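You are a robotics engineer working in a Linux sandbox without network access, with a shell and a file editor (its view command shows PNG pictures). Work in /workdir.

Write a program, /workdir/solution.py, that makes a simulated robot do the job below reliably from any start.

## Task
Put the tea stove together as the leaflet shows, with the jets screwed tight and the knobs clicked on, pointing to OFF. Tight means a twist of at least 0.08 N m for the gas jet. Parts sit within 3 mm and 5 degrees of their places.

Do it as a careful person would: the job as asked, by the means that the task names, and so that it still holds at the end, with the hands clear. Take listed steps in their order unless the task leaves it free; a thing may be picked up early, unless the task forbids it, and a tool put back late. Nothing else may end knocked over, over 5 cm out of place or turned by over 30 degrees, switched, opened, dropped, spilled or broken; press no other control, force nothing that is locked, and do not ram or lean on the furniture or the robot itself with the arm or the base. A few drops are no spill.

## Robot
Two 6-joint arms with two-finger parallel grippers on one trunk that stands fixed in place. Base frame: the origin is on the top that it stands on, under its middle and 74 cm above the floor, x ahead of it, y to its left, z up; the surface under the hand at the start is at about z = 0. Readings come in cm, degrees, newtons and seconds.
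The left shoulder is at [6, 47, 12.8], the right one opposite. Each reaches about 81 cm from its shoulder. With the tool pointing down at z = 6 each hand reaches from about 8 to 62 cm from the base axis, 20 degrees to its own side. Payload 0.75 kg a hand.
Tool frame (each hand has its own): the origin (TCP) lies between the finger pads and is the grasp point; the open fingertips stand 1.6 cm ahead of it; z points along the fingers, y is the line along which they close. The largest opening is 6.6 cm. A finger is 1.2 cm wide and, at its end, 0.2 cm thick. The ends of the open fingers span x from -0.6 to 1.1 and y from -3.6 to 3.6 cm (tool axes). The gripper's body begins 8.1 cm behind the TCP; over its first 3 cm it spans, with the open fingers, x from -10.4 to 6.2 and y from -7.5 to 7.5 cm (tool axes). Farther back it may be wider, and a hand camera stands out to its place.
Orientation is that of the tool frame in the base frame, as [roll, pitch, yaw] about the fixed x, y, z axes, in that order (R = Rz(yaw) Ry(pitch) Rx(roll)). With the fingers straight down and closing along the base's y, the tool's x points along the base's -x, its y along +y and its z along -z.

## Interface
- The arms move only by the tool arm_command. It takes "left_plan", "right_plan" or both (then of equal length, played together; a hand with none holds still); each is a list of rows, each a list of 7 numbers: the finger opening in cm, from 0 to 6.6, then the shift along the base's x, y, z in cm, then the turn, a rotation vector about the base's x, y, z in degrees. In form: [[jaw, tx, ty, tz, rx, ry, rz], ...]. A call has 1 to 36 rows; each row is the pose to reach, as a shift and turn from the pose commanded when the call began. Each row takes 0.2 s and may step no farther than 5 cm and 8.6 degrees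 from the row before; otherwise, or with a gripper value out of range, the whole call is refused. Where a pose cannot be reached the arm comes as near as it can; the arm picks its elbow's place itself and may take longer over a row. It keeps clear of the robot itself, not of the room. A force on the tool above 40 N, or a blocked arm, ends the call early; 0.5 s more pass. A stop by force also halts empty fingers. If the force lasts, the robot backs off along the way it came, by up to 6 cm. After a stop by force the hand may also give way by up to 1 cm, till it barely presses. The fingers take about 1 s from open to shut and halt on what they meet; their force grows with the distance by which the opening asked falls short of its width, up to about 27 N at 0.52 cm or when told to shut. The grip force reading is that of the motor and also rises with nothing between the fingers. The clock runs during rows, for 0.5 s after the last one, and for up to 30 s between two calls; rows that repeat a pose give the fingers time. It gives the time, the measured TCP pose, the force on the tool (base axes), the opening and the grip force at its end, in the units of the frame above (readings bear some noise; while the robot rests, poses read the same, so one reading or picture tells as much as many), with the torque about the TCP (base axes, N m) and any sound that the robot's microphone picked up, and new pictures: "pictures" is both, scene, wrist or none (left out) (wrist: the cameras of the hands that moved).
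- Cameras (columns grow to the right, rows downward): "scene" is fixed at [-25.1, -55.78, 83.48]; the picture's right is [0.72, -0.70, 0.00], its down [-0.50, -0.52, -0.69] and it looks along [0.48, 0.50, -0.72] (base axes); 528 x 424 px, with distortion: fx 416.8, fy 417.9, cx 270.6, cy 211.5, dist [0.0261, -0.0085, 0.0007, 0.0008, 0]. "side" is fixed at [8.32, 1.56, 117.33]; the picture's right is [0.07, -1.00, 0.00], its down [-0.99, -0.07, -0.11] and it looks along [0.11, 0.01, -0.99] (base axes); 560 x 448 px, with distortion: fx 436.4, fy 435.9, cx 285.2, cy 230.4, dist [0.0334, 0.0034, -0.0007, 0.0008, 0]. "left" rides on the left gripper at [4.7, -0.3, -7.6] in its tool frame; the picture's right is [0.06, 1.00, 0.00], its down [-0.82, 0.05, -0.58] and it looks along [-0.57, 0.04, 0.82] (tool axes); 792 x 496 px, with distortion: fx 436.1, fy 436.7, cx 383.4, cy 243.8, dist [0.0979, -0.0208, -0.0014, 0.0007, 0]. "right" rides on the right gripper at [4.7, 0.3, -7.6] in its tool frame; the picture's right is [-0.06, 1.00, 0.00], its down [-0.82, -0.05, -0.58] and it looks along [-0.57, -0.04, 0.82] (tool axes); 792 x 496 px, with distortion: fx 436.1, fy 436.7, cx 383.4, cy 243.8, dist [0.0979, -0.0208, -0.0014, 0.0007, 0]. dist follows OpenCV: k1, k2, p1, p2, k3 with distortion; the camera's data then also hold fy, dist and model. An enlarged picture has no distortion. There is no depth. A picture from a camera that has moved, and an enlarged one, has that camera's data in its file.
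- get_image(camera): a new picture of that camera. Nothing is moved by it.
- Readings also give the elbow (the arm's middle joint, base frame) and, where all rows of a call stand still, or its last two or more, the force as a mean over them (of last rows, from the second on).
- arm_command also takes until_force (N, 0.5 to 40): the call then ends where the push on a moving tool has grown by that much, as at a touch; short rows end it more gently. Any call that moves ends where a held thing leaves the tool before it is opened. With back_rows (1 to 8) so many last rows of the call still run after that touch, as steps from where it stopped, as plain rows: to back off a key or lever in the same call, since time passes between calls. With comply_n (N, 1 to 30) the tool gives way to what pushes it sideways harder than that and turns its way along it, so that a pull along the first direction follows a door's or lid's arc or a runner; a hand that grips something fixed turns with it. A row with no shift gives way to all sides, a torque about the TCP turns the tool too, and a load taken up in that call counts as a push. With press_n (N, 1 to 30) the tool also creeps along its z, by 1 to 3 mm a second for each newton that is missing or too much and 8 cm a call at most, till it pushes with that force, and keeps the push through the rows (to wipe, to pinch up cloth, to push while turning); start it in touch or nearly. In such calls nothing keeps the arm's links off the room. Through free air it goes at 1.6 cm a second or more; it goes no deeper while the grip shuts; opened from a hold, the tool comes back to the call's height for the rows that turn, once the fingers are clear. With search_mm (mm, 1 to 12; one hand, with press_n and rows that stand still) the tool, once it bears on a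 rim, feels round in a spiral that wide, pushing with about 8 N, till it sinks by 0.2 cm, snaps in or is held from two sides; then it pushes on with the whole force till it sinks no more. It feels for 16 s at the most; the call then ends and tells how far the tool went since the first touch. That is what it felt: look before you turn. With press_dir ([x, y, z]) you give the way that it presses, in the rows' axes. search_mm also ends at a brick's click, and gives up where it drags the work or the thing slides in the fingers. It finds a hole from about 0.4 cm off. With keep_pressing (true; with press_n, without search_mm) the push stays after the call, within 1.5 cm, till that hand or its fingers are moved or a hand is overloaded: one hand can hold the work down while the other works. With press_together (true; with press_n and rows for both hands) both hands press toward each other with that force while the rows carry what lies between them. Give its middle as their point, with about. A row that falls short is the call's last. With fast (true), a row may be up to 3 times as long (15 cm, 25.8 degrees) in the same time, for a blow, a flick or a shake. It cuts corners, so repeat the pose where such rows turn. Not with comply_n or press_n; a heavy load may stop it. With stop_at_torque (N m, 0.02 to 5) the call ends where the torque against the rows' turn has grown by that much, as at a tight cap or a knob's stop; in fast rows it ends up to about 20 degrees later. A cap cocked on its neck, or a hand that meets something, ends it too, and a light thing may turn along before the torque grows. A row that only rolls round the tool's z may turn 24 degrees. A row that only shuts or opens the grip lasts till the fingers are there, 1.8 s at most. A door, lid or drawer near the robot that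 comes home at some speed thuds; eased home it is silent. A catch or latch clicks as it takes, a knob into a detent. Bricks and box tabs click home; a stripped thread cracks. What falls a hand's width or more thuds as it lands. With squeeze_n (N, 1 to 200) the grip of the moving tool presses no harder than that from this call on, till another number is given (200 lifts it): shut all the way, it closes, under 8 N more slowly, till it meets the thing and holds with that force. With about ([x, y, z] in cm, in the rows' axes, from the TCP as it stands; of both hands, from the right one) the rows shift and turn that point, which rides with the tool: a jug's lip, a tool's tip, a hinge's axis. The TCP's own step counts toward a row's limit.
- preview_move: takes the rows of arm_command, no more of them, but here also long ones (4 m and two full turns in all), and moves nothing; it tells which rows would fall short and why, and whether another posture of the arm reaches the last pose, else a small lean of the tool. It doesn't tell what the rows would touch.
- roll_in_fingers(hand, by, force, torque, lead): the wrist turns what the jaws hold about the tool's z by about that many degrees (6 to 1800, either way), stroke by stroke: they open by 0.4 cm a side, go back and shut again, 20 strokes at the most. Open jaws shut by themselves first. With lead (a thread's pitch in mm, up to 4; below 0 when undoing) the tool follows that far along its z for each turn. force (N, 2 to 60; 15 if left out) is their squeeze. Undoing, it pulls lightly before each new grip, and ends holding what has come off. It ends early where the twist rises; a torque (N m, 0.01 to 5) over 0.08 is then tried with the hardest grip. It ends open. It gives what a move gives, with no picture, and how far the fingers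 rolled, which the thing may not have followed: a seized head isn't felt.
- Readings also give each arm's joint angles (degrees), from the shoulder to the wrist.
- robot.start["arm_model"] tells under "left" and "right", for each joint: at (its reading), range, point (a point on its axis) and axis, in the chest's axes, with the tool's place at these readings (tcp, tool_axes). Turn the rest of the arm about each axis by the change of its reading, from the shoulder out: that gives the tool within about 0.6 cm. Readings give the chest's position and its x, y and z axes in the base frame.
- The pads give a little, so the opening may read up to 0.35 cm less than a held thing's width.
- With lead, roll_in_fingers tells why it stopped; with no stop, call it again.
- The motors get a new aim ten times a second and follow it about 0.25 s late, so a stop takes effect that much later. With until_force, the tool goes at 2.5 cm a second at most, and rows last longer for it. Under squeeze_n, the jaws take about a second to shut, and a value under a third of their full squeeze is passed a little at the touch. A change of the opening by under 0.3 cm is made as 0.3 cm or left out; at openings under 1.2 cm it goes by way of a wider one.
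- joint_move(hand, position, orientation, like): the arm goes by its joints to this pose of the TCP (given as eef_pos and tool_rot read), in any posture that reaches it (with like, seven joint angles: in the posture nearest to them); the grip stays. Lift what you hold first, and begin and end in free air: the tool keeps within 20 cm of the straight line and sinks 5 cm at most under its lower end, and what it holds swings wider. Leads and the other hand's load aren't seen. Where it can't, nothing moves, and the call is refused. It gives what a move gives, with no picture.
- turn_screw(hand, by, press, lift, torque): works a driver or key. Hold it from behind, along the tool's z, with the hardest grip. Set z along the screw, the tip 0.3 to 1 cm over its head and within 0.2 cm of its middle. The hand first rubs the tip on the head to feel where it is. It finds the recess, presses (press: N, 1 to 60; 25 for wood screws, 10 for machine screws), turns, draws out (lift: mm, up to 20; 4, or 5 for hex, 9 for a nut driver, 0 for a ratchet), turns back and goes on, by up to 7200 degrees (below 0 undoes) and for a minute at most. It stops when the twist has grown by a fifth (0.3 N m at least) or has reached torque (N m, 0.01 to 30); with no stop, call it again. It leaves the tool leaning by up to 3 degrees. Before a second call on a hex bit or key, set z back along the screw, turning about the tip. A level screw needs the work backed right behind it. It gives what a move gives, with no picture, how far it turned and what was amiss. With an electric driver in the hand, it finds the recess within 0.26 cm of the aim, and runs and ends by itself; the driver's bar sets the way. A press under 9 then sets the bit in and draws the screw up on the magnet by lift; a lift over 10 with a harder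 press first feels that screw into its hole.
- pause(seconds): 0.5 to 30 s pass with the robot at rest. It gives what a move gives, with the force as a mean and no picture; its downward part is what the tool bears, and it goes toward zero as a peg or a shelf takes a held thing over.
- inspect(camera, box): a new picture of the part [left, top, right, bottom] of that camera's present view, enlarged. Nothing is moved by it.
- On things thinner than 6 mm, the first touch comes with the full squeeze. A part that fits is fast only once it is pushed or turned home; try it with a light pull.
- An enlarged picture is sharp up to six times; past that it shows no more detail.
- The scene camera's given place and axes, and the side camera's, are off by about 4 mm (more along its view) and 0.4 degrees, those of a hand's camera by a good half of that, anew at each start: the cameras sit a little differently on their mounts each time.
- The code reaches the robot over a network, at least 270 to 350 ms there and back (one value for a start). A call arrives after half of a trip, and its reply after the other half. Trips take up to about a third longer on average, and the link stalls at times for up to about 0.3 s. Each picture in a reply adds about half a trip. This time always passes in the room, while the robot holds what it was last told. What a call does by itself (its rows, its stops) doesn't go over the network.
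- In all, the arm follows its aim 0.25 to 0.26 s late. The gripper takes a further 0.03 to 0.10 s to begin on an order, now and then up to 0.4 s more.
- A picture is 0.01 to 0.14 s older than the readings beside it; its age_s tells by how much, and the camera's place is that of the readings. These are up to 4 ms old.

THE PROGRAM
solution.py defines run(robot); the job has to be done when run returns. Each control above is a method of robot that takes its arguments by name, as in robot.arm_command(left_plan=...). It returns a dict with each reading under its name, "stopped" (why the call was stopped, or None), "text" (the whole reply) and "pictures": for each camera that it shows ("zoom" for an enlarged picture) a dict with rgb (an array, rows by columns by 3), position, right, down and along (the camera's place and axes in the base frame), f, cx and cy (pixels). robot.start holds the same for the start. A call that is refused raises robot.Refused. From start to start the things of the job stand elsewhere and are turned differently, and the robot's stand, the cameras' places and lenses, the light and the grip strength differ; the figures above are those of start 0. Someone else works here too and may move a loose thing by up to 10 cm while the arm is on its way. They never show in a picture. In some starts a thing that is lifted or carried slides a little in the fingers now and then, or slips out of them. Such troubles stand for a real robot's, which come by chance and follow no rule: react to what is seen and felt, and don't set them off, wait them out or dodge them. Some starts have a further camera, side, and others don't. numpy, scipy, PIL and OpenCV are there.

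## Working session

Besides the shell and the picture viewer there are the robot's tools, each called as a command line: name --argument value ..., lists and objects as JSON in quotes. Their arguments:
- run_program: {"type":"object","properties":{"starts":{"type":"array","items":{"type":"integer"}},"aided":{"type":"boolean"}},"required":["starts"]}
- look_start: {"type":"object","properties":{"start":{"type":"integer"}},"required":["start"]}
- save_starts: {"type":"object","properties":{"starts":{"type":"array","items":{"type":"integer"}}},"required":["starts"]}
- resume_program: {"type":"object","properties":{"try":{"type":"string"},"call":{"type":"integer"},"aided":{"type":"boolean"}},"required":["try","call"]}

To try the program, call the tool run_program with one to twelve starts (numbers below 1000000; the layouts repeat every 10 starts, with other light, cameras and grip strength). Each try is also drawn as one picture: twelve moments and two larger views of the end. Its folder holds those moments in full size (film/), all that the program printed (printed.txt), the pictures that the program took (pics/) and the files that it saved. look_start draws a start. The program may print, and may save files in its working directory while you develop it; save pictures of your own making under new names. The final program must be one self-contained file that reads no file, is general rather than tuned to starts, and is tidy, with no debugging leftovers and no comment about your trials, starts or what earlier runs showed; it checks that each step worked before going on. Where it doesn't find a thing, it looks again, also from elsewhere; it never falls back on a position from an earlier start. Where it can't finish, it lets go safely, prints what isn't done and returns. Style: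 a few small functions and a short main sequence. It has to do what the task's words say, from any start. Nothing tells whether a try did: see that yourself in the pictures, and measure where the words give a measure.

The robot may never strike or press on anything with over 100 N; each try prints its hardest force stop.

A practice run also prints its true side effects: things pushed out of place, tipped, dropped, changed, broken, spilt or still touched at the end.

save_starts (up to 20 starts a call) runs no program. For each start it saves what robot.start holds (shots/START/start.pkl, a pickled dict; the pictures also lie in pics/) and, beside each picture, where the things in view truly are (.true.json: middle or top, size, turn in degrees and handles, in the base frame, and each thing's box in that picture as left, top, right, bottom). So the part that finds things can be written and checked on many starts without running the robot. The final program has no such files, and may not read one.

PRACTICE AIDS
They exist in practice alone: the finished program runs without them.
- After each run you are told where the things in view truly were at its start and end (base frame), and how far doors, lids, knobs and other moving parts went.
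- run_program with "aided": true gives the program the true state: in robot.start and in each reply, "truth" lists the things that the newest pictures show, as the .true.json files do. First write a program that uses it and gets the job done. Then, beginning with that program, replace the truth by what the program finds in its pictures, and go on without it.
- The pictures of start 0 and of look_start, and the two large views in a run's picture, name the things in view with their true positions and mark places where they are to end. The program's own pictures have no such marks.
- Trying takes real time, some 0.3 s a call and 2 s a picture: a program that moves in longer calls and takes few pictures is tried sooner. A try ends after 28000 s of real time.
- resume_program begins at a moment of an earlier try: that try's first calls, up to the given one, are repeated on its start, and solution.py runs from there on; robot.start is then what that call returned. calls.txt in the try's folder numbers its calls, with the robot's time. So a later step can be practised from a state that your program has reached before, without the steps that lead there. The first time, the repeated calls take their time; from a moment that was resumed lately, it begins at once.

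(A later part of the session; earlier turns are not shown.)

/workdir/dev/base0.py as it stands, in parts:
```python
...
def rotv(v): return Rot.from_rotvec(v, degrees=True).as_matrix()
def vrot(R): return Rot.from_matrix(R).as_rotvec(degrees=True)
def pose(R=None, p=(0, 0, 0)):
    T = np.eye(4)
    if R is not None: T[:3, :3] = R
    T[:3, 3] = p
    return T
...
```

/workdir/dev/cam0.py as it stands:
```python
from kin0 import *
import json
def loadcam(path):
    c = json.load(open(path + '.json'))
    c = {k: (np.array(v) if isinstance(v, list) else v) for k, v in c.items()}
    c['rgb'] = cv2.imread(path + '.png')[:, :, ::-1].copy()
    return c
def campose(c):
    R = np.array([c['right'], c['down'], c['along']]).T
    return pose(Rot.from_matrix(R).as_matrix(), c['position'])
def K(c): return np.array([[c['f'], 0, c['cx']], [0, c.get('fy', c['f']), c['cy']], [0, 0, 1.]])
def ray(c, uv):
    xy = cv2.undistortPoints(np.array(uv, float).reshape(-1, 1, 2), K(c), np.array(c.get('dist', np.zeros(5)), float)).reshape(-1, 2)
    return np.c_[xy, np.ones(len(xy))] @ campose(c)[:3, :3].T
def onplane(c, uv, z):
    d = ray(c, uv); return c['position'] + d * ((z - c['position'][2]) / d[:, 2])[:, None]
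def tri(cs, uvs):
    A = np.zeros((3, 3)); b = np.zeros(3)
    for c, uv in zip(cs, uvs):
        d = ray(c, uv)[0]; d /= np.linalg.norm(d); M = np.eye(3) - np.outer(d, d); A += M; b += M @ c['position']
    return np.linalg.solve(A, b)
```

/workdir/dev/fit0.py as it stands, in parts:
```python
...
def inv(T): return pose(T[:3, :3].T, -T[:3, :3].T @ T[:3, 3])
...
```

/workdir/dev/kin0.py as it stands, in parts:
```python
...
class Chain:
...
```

View /workdir/v/a.png

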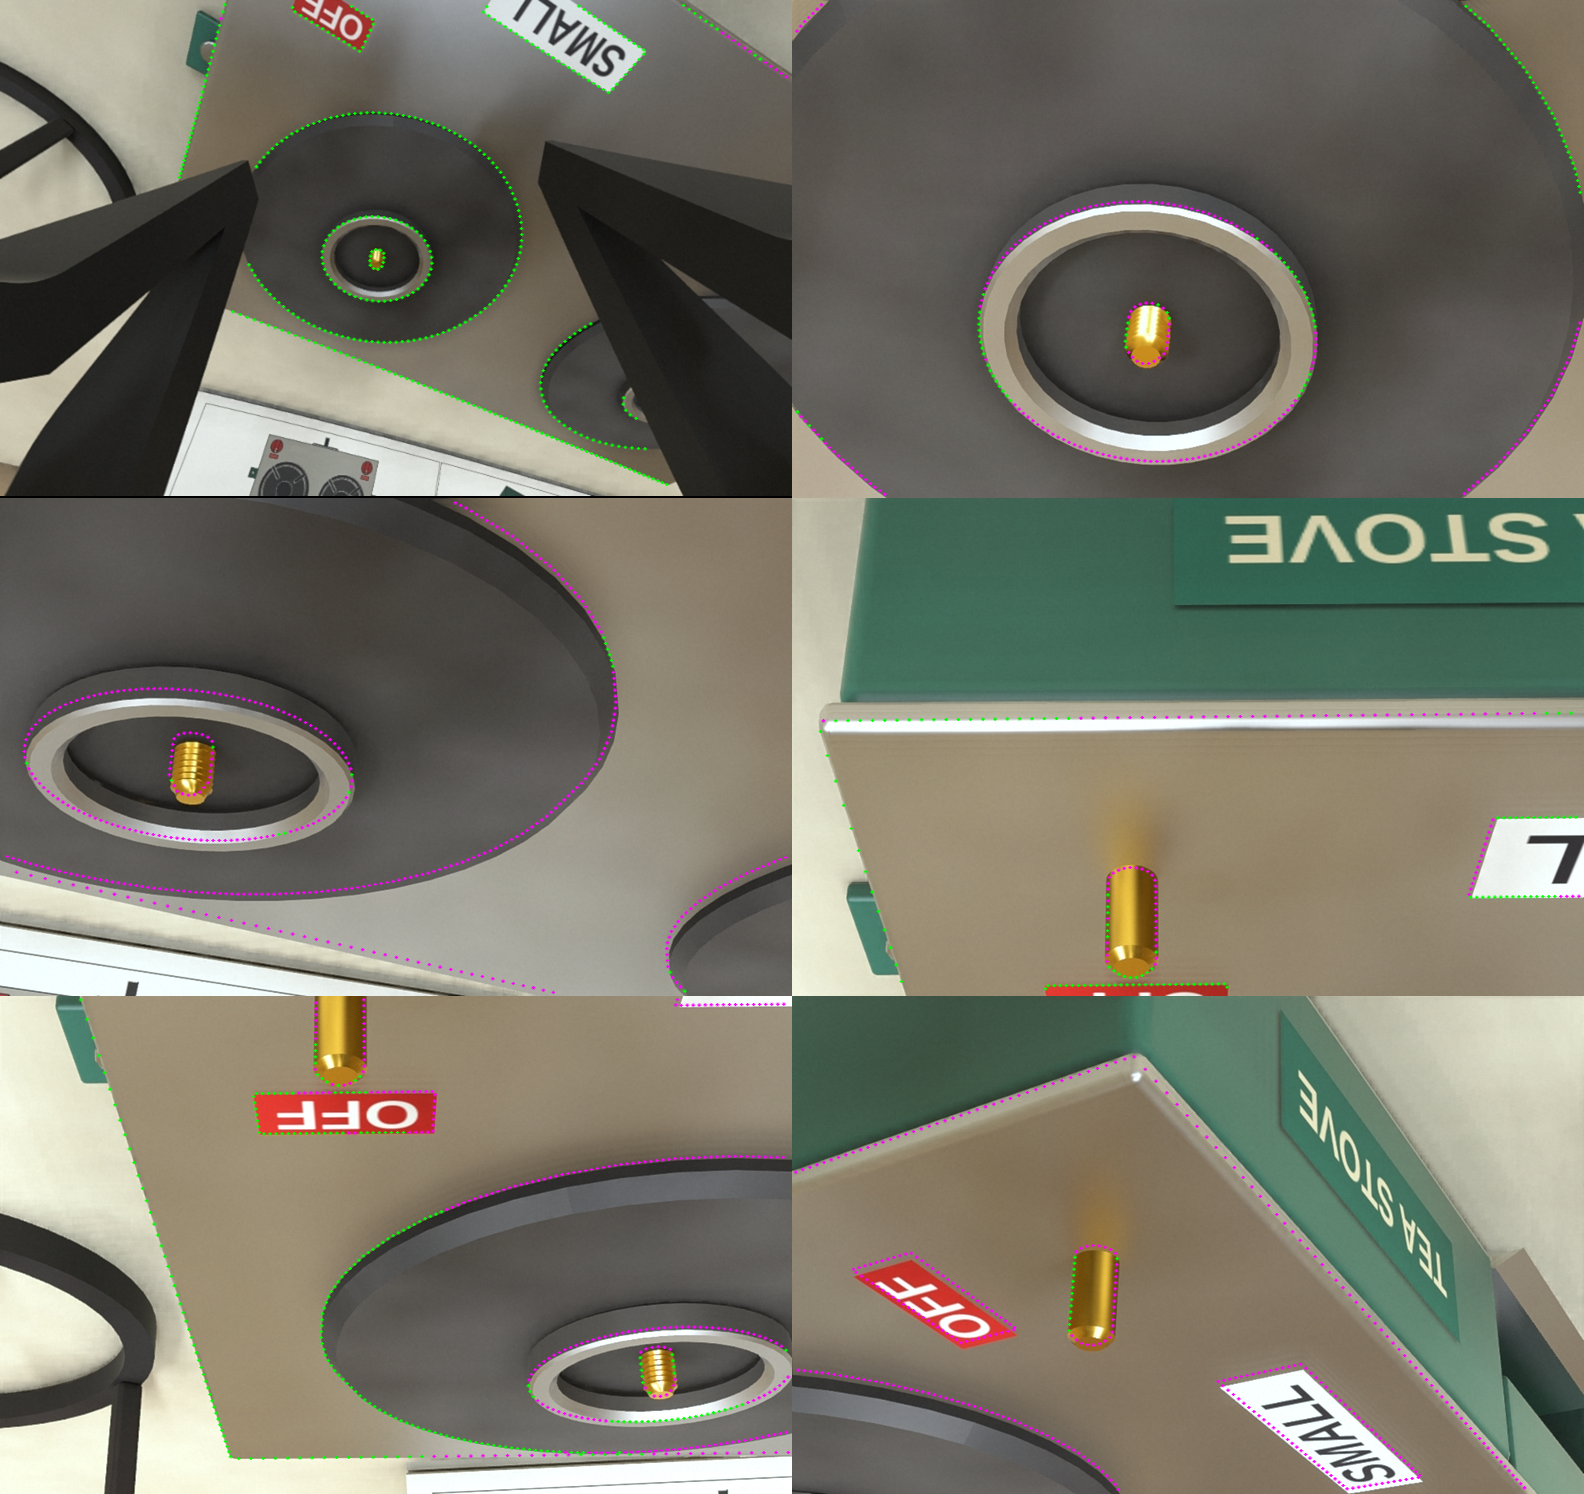

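```bash
cd /workdir/dev; cat > a3.py <<'E'
from fit0 import *
np.set_printoptions(precision=2,suppress=True,linewidth=200)
g,out=pickle.load(open('a2.pkl','rb'))
st=pickle.load(open('../shots/0/start.pkl','rb')); ch={n:Chain(st,n) for n in ('left','right')}
logs=[l for r in ('004','005') for l in pickle.load(open(f'../runs/{r}_start0/log.pkl','rb')) if l['r']['pictures']]
S = pose(rotv([0,0,-.1]), [34.95,.3,0])
data=[]
for (f,C,q) in out:
    c=loadcam(f[:-4]); hand=f[:-4].split('_')[-1]
    l=min([l for l in logs if hand in l['r']['pictures']],key=lambda l:np.abs(l['r']['pictures'][hand]['position']-c['position']).sum())
    M=inv(l['T'])@campose(c); Tt=S@inv(C)@inv(M)
    q0=np.array(l['r'][hand+'_joint angles'])[[0,1,3,4,5,6]]; qr=ch[hand].ik(l['T'],q0); qt=ch[hand].ik(Tt,q0)
    print(hand[0],qr.round(0),'dq',qt-qr,'dp',Tt[:3,3]-l['T'][:3,3],round(q,2), M[:3,3], c['age_s'])
    data.append((hand,qr,l['T'],M,C,l))
pickle.dump(data,open('a3.pkl','wb'))
E
python3 a3.py
```

```text
r [53. 16. 70. -1. 94. 52.] dq [ 1.67  1.15 -1.41 -4.5   0.22  0.83] dp [ 0.56  0.3  -0.08] 0.99 [ 4.69  0.36 -7.57] 0.028
r [53. 18. 83. -1. 80. 52.] dq [ 1.54  0.97 -1.19 -4.55  0.16  0.88] dp [ 0.61  0.22 -0.06] 0.99 [ 4.69  0.33 -7.6 ] 0.035
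r [53. 18. 83. -0. 79.  8.] dq [ 1.27  1.33 -1.67 -4.43  0.39  0.58] dp [ 0.82  0.22 -0.11] 0.97 [ 4.66  0.3  -7.61] 0.023
r [ 49.  21.  78.   1.  81. -41.] dq [ 1.32  1.99 -2.91 -4.51  1.25  0.63] dp [ 0.94  0.35 -0.06] 0.97 [ 4.64  0.27 -7.59] 0.034
r [ 49.  21.  78.   1.  82. -86.] dq [ 1.58  2.35 -3.38 -4.73  1.37  0.9 ] dp [ 0.94  0.55 -0.11] 0.85 [ 4.65  0.23 -7.6 ] 0.044
r [53.  9. 81.  0. 90.  8.] dq [ 1.46  1.39 -1.59 -4.44  0.23  0.66] dp [ 0.83  0.26 -0.11] 0.93 [ 4.64  0.3  -7.59] 0.015
r [66. 21. 63. -1. 96. 65.] dq [ 1.58  1.4  -1.5  -4.62  0.18  0.71] dp [ 0.54  0.44 -0.26] 0.99 [ 4.67  0.32 -7.62] 0.016
r [ 68.  33.  47.  -1. 101.  98.] dq [ 1.64  2.21 -3.04 -4.74  1.06  0.65] dp [ 0.39  0.58 -0.32] 1.0 [ 4.74  0.33 -7.6 ] 0.028
r [72. 19. 83. -1. 80. 72.] dq [ 1.4   1.23 -1.19 -4.63  0.12  0.8 ] dp [ 0.64  0.38 -0.27] 0.98 [ 4.69  0.32 -7.59] 0.026
r [ 49. -10. 118.  -0.  72. -11.] dq [ 1.89  1.7  -1.73 -4.8   0.32  1.56] dp [1.03 0.26 0.04] 0.88 [ 4.62  0.31 -7.59] 0.026
r [ 49. -12.  94.   0.  98. -11.] dq [ 1.65  1.64 -1.53 -4.36 -0.02  0.77] dp [1.06 0.23 0.  ] 0.95 [ 4.62  0.3  -7.58] 0.021
r [ 29.  18.  67.   1.  95. -71.] dq [ 1.75  1.89 -2.93 -4.41  1.1   0.94] dp [0.78 0.27 0.07] 0.87 [ 4.65  0.24 -7.61] 0.032
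r [ 29.  19.  80.   1.  82. -91.] dq [ 1.66  1.37 -2.18 -4.37  0.67  1.34] dp [0.76 0.2  0.07] 0.94 [ 4.67  0.25 -7.59] 0.042
r [ 60.   4. 107.  -8.  46.  19.] dq [ 1.16  1.3  -1.16 -4.63  0.01  0.63] dp [ 0.57  0.51 -0.08] 0.99 [ 4.67  0.33 -7.57] 0.027
r [ 55.  35.  58.   4. 111.  11.] dq [ 1.21  1.93 -3.   -4.35  1.21  0.69] dp [ 0.77  0.28 -0.23] 0.9 [ 4.67  0.31 -7.61] 0.037
l [53. 16. 71. -0. 94. 52.] dq [-4.25  1.   -2.52  5.54  4.36 -3.01] dp [0.68 1.23 0.67] 0.99 [ 4.65 -0.19 -7.58] 0.033
l [52. 17. 84.  0. 79.  8.] dq [-4.08  0.8  -2.11  5.79  3.79 -3.01] dp [0.68 0.93 0.59] 0.83 [ 4.73 -0.21 -7.54] 0.043
l [ 49.  21.  79.   1.  81. -41.] dq [-3.63  1.11 -2.63  5.84  4.18 -2.58] dp [0.49 0.74 0.62] 0.93 [ 4.79 -0.24 -7.55] 0.03
l [53.  9. 82.  0. 90.  8.] dq [-4.4   0.7  -1.69  5.74  3.42 -3.35] dp [0.58 1.   0.52] 0.88 [ 4.74 -0.21 -7.57] 0.028
l [66. 20. 64. -0. 96. 65.] dq [-4.17 -0.61 -0.1   5.38  3.05 -3.18] dp [0.81 1.61 0.63] 0.98 [ 4.66 -0.21 -7.55] 0.039
l [ 68.  32.  49.  -1. 100.  98.] dq [-3.92 -1.29  1.01  5.3   2.65 -2.97] dp [0.94 1.85 0.71] 0.94 [ 4.61 -0.24 -7.57] 0.037
l [ 49. -12.  93.   0.  99. -11.] dq [-5.4   0.99 -1.5   5.91  3.06 -4.2 ] dp [0.31 0.74 0.39] 0.94 [ 4.76 -0.19 -7.57] 0.028
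l [ 29.  18.  68.   1.  95. -71.] dq [-3.52  2.14 -4.18  5.8   4.9  -2.27] dp [0.3  0.68 0.65] 0.91 [ 4.81 -0.2  -7.57] 0.026
r [56. 16. 88. -0. 76. 26.] dq [ 1.24  1.18 -1.4  -4.42  0.28  0.58] dp [ 0.79  0.2  -0.11] 0.97 [ 4.65  0.33 -7.59] 0.04
r [ 67.   4. 114. -22.  44.  50.] dq [ 1.06  1.05 -0.84 -4.54 -0.02  0.44] dp [0.5  0.61 0.14] 0.94 [ 4.63  0.36 -7.58] 0.041
r [ 78.   3. 115. -29.  60.  92.] dq [ 1.44  1.02 -0.73 -4.58  0.13  0.81] dp [0.46 0.81 0.36] 0.87 [ 4.65  0.33 -7.56] 0.041
r [ 59. -16. 138.   1.  33.  -2.] dq [ 0.95  1.41 -1.2  -4.54 -0.    0.38] dp [ 0.61  0.38 -0.05] 0.89 [ 4.64  0.26 -7.6 ] 0.033
r [ 87.  20.  99. -29.  63. 101.] dq [ 1.27  1.24 -0.77 -4.74  0.12  0.68] dp [0.36 0.83 0.1 ] 0.74 [ 4.66  0.32 -7.56] 0.035
r [ 84.  16.  94. -11.  70.  88.] dq [ 1.27  1.32 -1.05 -4.67  0.13  0.71] dp [ 0.61  0.6  -0.13] 0.92 [ 4.71  0.31 -7.59] 0.023
r [ 93.  24.  94. -28.  68. 105.] dq [ 1.25  1.17 -0.4  -4.92 -0.15  0.63] dp [ 0.35  0.74 -0.01] 0.76 [ 4.7   0.36 -7.57] 0.041
```

```bash
cd /workdir/dev; cat > a4.py <<'E'
from fit0 import *
from scipy.optimize import least_squares
np.set_printoptions(precision=2,suppress=True,linewidth=200)
data=pickle.load(open('a3.pkl','rb'))
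st=pickle.load(open('../shots/0/start.pkl','rb')); ch={n:Chain(st,n) for n in ('left','right')}
def X(x): return pose(rotv(x[3:]),x[:3])
def grav(q):
    a2=np.radians(q[1]+11.3); a3=np.radians(q[1]+q[2]); a5=np.radians(q[1]+q[2]+q[4])
    t5=.25*np.sin(a5); t3=t5+np.sin(a3); return np.array([0,t3+1.5*np.sin(a2),t3,0,t5,0])
for hand in ('right','left'):
  D=[d for d in data if d[0]==hand]; M0=D[0][3]
  for name,sig in (('off+mount',[4]*6+[.2]*3+[.3]*3+[1,1,1,.01,.01,1]+[1e-4]*3),('+base tilt',[4]*6+[.2]*3+[.3]*3+[1,1,1,1,1,1]+[1e-4]*3),('+elastic',[4]*6+[.2]*3+[.3]*3+[1,1,1,.01,.01,1]+[1]*3)):
    sig=np.array(sig)
    def res(x,show=False):
        out=[]
        for _,q,T,M,C,l in D:
            k=np.array([0,x[18],x[19],0,x[20],0])
            Tc=ch[hand].fk(q+x[:6]+k*grav(q))[0]@M0@X(x[6:12]); S=pose(rotv([0,0,-.1]),[34.95,.3,0])@X(x[12:18])
            E=inv(M0)
            A=Tc@E; B=S@inv(C)@E
            out.append(np.r_[(B[:3,3]-A[:3,3])*10,vrot(B[:3,:3]@A[:3,:3].T)*10])
        if show: return np.array(out)
        return np.r_[np.ravel(out),x/sig]
    r=least_squares(res,np.zeros(21),loss='soft_l1'); e=res(r.x,True)
    print(hand,name,'off',r.x[:6],'mount',r.x[6:12],'stove',r.x[12:18],'el',r.x[18:]); print('   rms mm/0.1deg',np.sqrt((e**2).mean(0)))
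    if name=='+elastic': print(e.round(1))
E
python3 a4.py
```

```text
right off+mount off [ 1.11  0.33  0.09 -4.4  -0.23  0.29] mount [-0.39 -0.04 -0.15 -0.2   0.01  0.05] stove [-0.14 -0.86  0.    0.    0.01  0.11] el [-0. -0.  0.]
   rms mm/0.1deg [0.48 1.22 1.5  1.5  1.4  1.38]
right +base tilt off [ 1.09  0.88 -0.07 -3.84 -0.35  0.41] mount [-0.33  0.02 -0.13 -0.01  0.17  0.17] stove [-0.4  -0.6  -0.39  0.13  0.85 -0.11] el [ 0. -0. -0.]
   rms mm/0.1deg [0.39 0.62 0.32 0.92 0.73 1.  ]
right +elastic off [ 1.21  0.12  2.67 -4.44 -0.04  0.39] mount [-0.37 -0.04 -0.16 -0.16  0.04  0.07] stove [-0.2  -0.83  0.12  0.    0.01  0.08] el [ 0.08 -2.79  1.48]
   rms mm/0.1deg [0.48 1.02 1.28 1.22 1.21 1.41]
[[-0.5  1.  -0.2  0.6  0.2  1. ]
 [ 0.2 -0.   0.6  0.9 -0.7  0.3]
 [ 0.1  0.1  0.2  0.9  0.2  0.2]
 [ 0.   0.   0.8 -2.2  0.3 -0.7]
 [-0.1 -0.1  0.7 -2.8 -1.9 -0.6]
 [-0.6  0.9 -0.4 -0.2  0.4  1. ]
 [-0.7  0.5 -1.3  0.3 -0.1  2. ]
 [-0.2  0.8 -1.4 -0.4 -0.5  1.4]
 [-0.1 -0.4 -1.5  0.  -0.6  0.2]
 [-0.   2.7  1.  -2.5 -1.6 -2.8]
 [-0.2  2.4 -0.   0.1  1.2  2.3]
 [-0.3  0.5  2.2  0.2 -0.8  0.9]
 [-0.6 -1.3  2.4  2.6 -3.1 -3.6]
 [ 0.2 -0.5 -1.4 -0.3  0.2 -0.8]
 [ 0.1  0.3  1.   0.3  0.3 -1.3]
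 [ 0.4 -0.1  0.   0.4  0.5 -0.4]
 [ 0.7 -0.6 -0.1 -0.1  0.8 -0.1]
 [ 0.  -0.3  0.5  1.4 -0.1 -0.5]
 [ 1.6 -0.5  1.6 -0.4 -0.6 -1. ]
 [ 0.4 -0.7 -1.1  0.4 -1.6 -0.4]
 [-0.1 -0.7 -1.9 -0.9 -0.5 -0.6]
 [ 0.1 -1.7 -2.5 -1.1 -2.9  1.9]]
left off+mount off [-2.42 -0.59 -0.2   5.69  3.28 -0.41] mount [-0.05  0.16  0.09 -0.27 -0.22 -0.12] stove [-1.04 -0.48  0.12  0.   -0.    0.94] el [-0.  0. -0.]
   rms mm/0.1deg [0.44 1.03 0.56 1.4  1.35 0.82]
left +base tilt off [-2.32 -0.18 -0.57  5.3   3.43 -0.51] mount [-0.05  0.17  0.09 -0.25 -0.13 -0.07] stove [-0.87 -0.39 -0.09  0.45 -0.23  0.75] el [-0. -0. -0.]
   rms mm/0.1deg [0.27 0.72 0.76 1.33 1.05 0.68]
left +elastic off [-2.43 -0.42 -0.35  5.69  3.34 -0.43] mount [-0.05  0.15  0.09 -0.28 -0.22 -0.12] stove [-1.02 -0.5   0.14  0.   -0.    0.93] el [-0.06  0.03 -0.03]
   rms mm/0.1deg [0.43 0.96 0.55 1.45 1.35 0.82]
[[ 0.3 -0.2  1.   2.9  3.5  1. ]
 [-0.3 -0.4 -0.3  0.3  0.5 -0.4]
 [-0.6 -0.9 -0.6 -0.1 -0.4 -1.3]
 [ 0.2  0.1 -0.4 -0.6 -0.5  0.1]
 [-0.2  0.1  0.3  0.2 -0.9 -0.8]
 [-0.1  0.3  0.7 -0.9  0.2  0. ]
 [ 1.  -0.1 -0.5 -2.6 -0.1  1.3]
 [-0.1  2.5 -0.1  0.3  0.8  0.1]]
```

```bash
cd /workdir/dev; cat > a5.py <<'E'
from fit0 import *
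np.set_printoptions(precision=2,suppress=True,linewidth=200)
data=pickle.load(open('a3.pkl','rb'))
st=pickle.load(open('../shots/0/start.pkl','rb'))
c=st['pictures']['right']; T=pose(Rot.from_euler('xyz',st['right_tool_rot'],degrees=True).as_matrix(),st['right_eef_pos'])
M=inv(T)@campose(c); print(M); M=M@pose(rotv([-.01,.17,.17]),[-.33,.02,-.13]); print(M)
def back(uv,ax,val):
    d=ray(c,uv)@campose(c)[:3,:3]@M[:3,:3].T
    return M[:3,3]+d*((val-M[ax,3])/d[:,ax])[:,None]
print(back([(247,161),(258,199),(165,495),(222,228),(60,495)],1,-3.3))
print(back([(547,141),(539,183),(682,495),(579,207)],1,3.3))
im=c['rgb'][:,:,::-1].astype(float); im=np.clip(255*(im/140)**.7,0,255).astype(np.uint8)
cv2.imwrite('../v/a.png',np.vstack([cv2.resize(im,None,fx=1.5,fy=1.5),np.hstack([cv2.resize(im[130:229,200:299],None,fx=6,fy=6),cv2.resize(im[120:219,510:609],None,fx=6,fy=6)])]))
E
python3 a5.py
```

```text
[[-0.06 -0.82 -0.57  4.7 ]
 [ 1.   -0.05 -0.03  0.34]
 [-0.   -0.57  0.82 -7.6 ]
 [ 0.    0.    0.    1.  ]]
[[-0.06 -0.82 -0.57  4.77]
 [ 1.   -0.05 -0.03  0.02]
 [-0.   -0.57  0.82 -7.72]
 [ 0.    0.    0.    1.  ]]
[[ 0.74 -3.3   1.58]
 [-0.27 -3.3   1.64]
 [-1.33 -3.3  -4.63]
 [ 0.39 -3.3  -0.67]
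 [ 0.51 -3.3  -5.5 ]]
[[ 0.92  3.3   1.24]
 [-0.09  3.3   1.29]
 [-1.17  3.3  -4.9 ]
 [ 0.52  3.3  -0.83]]
```

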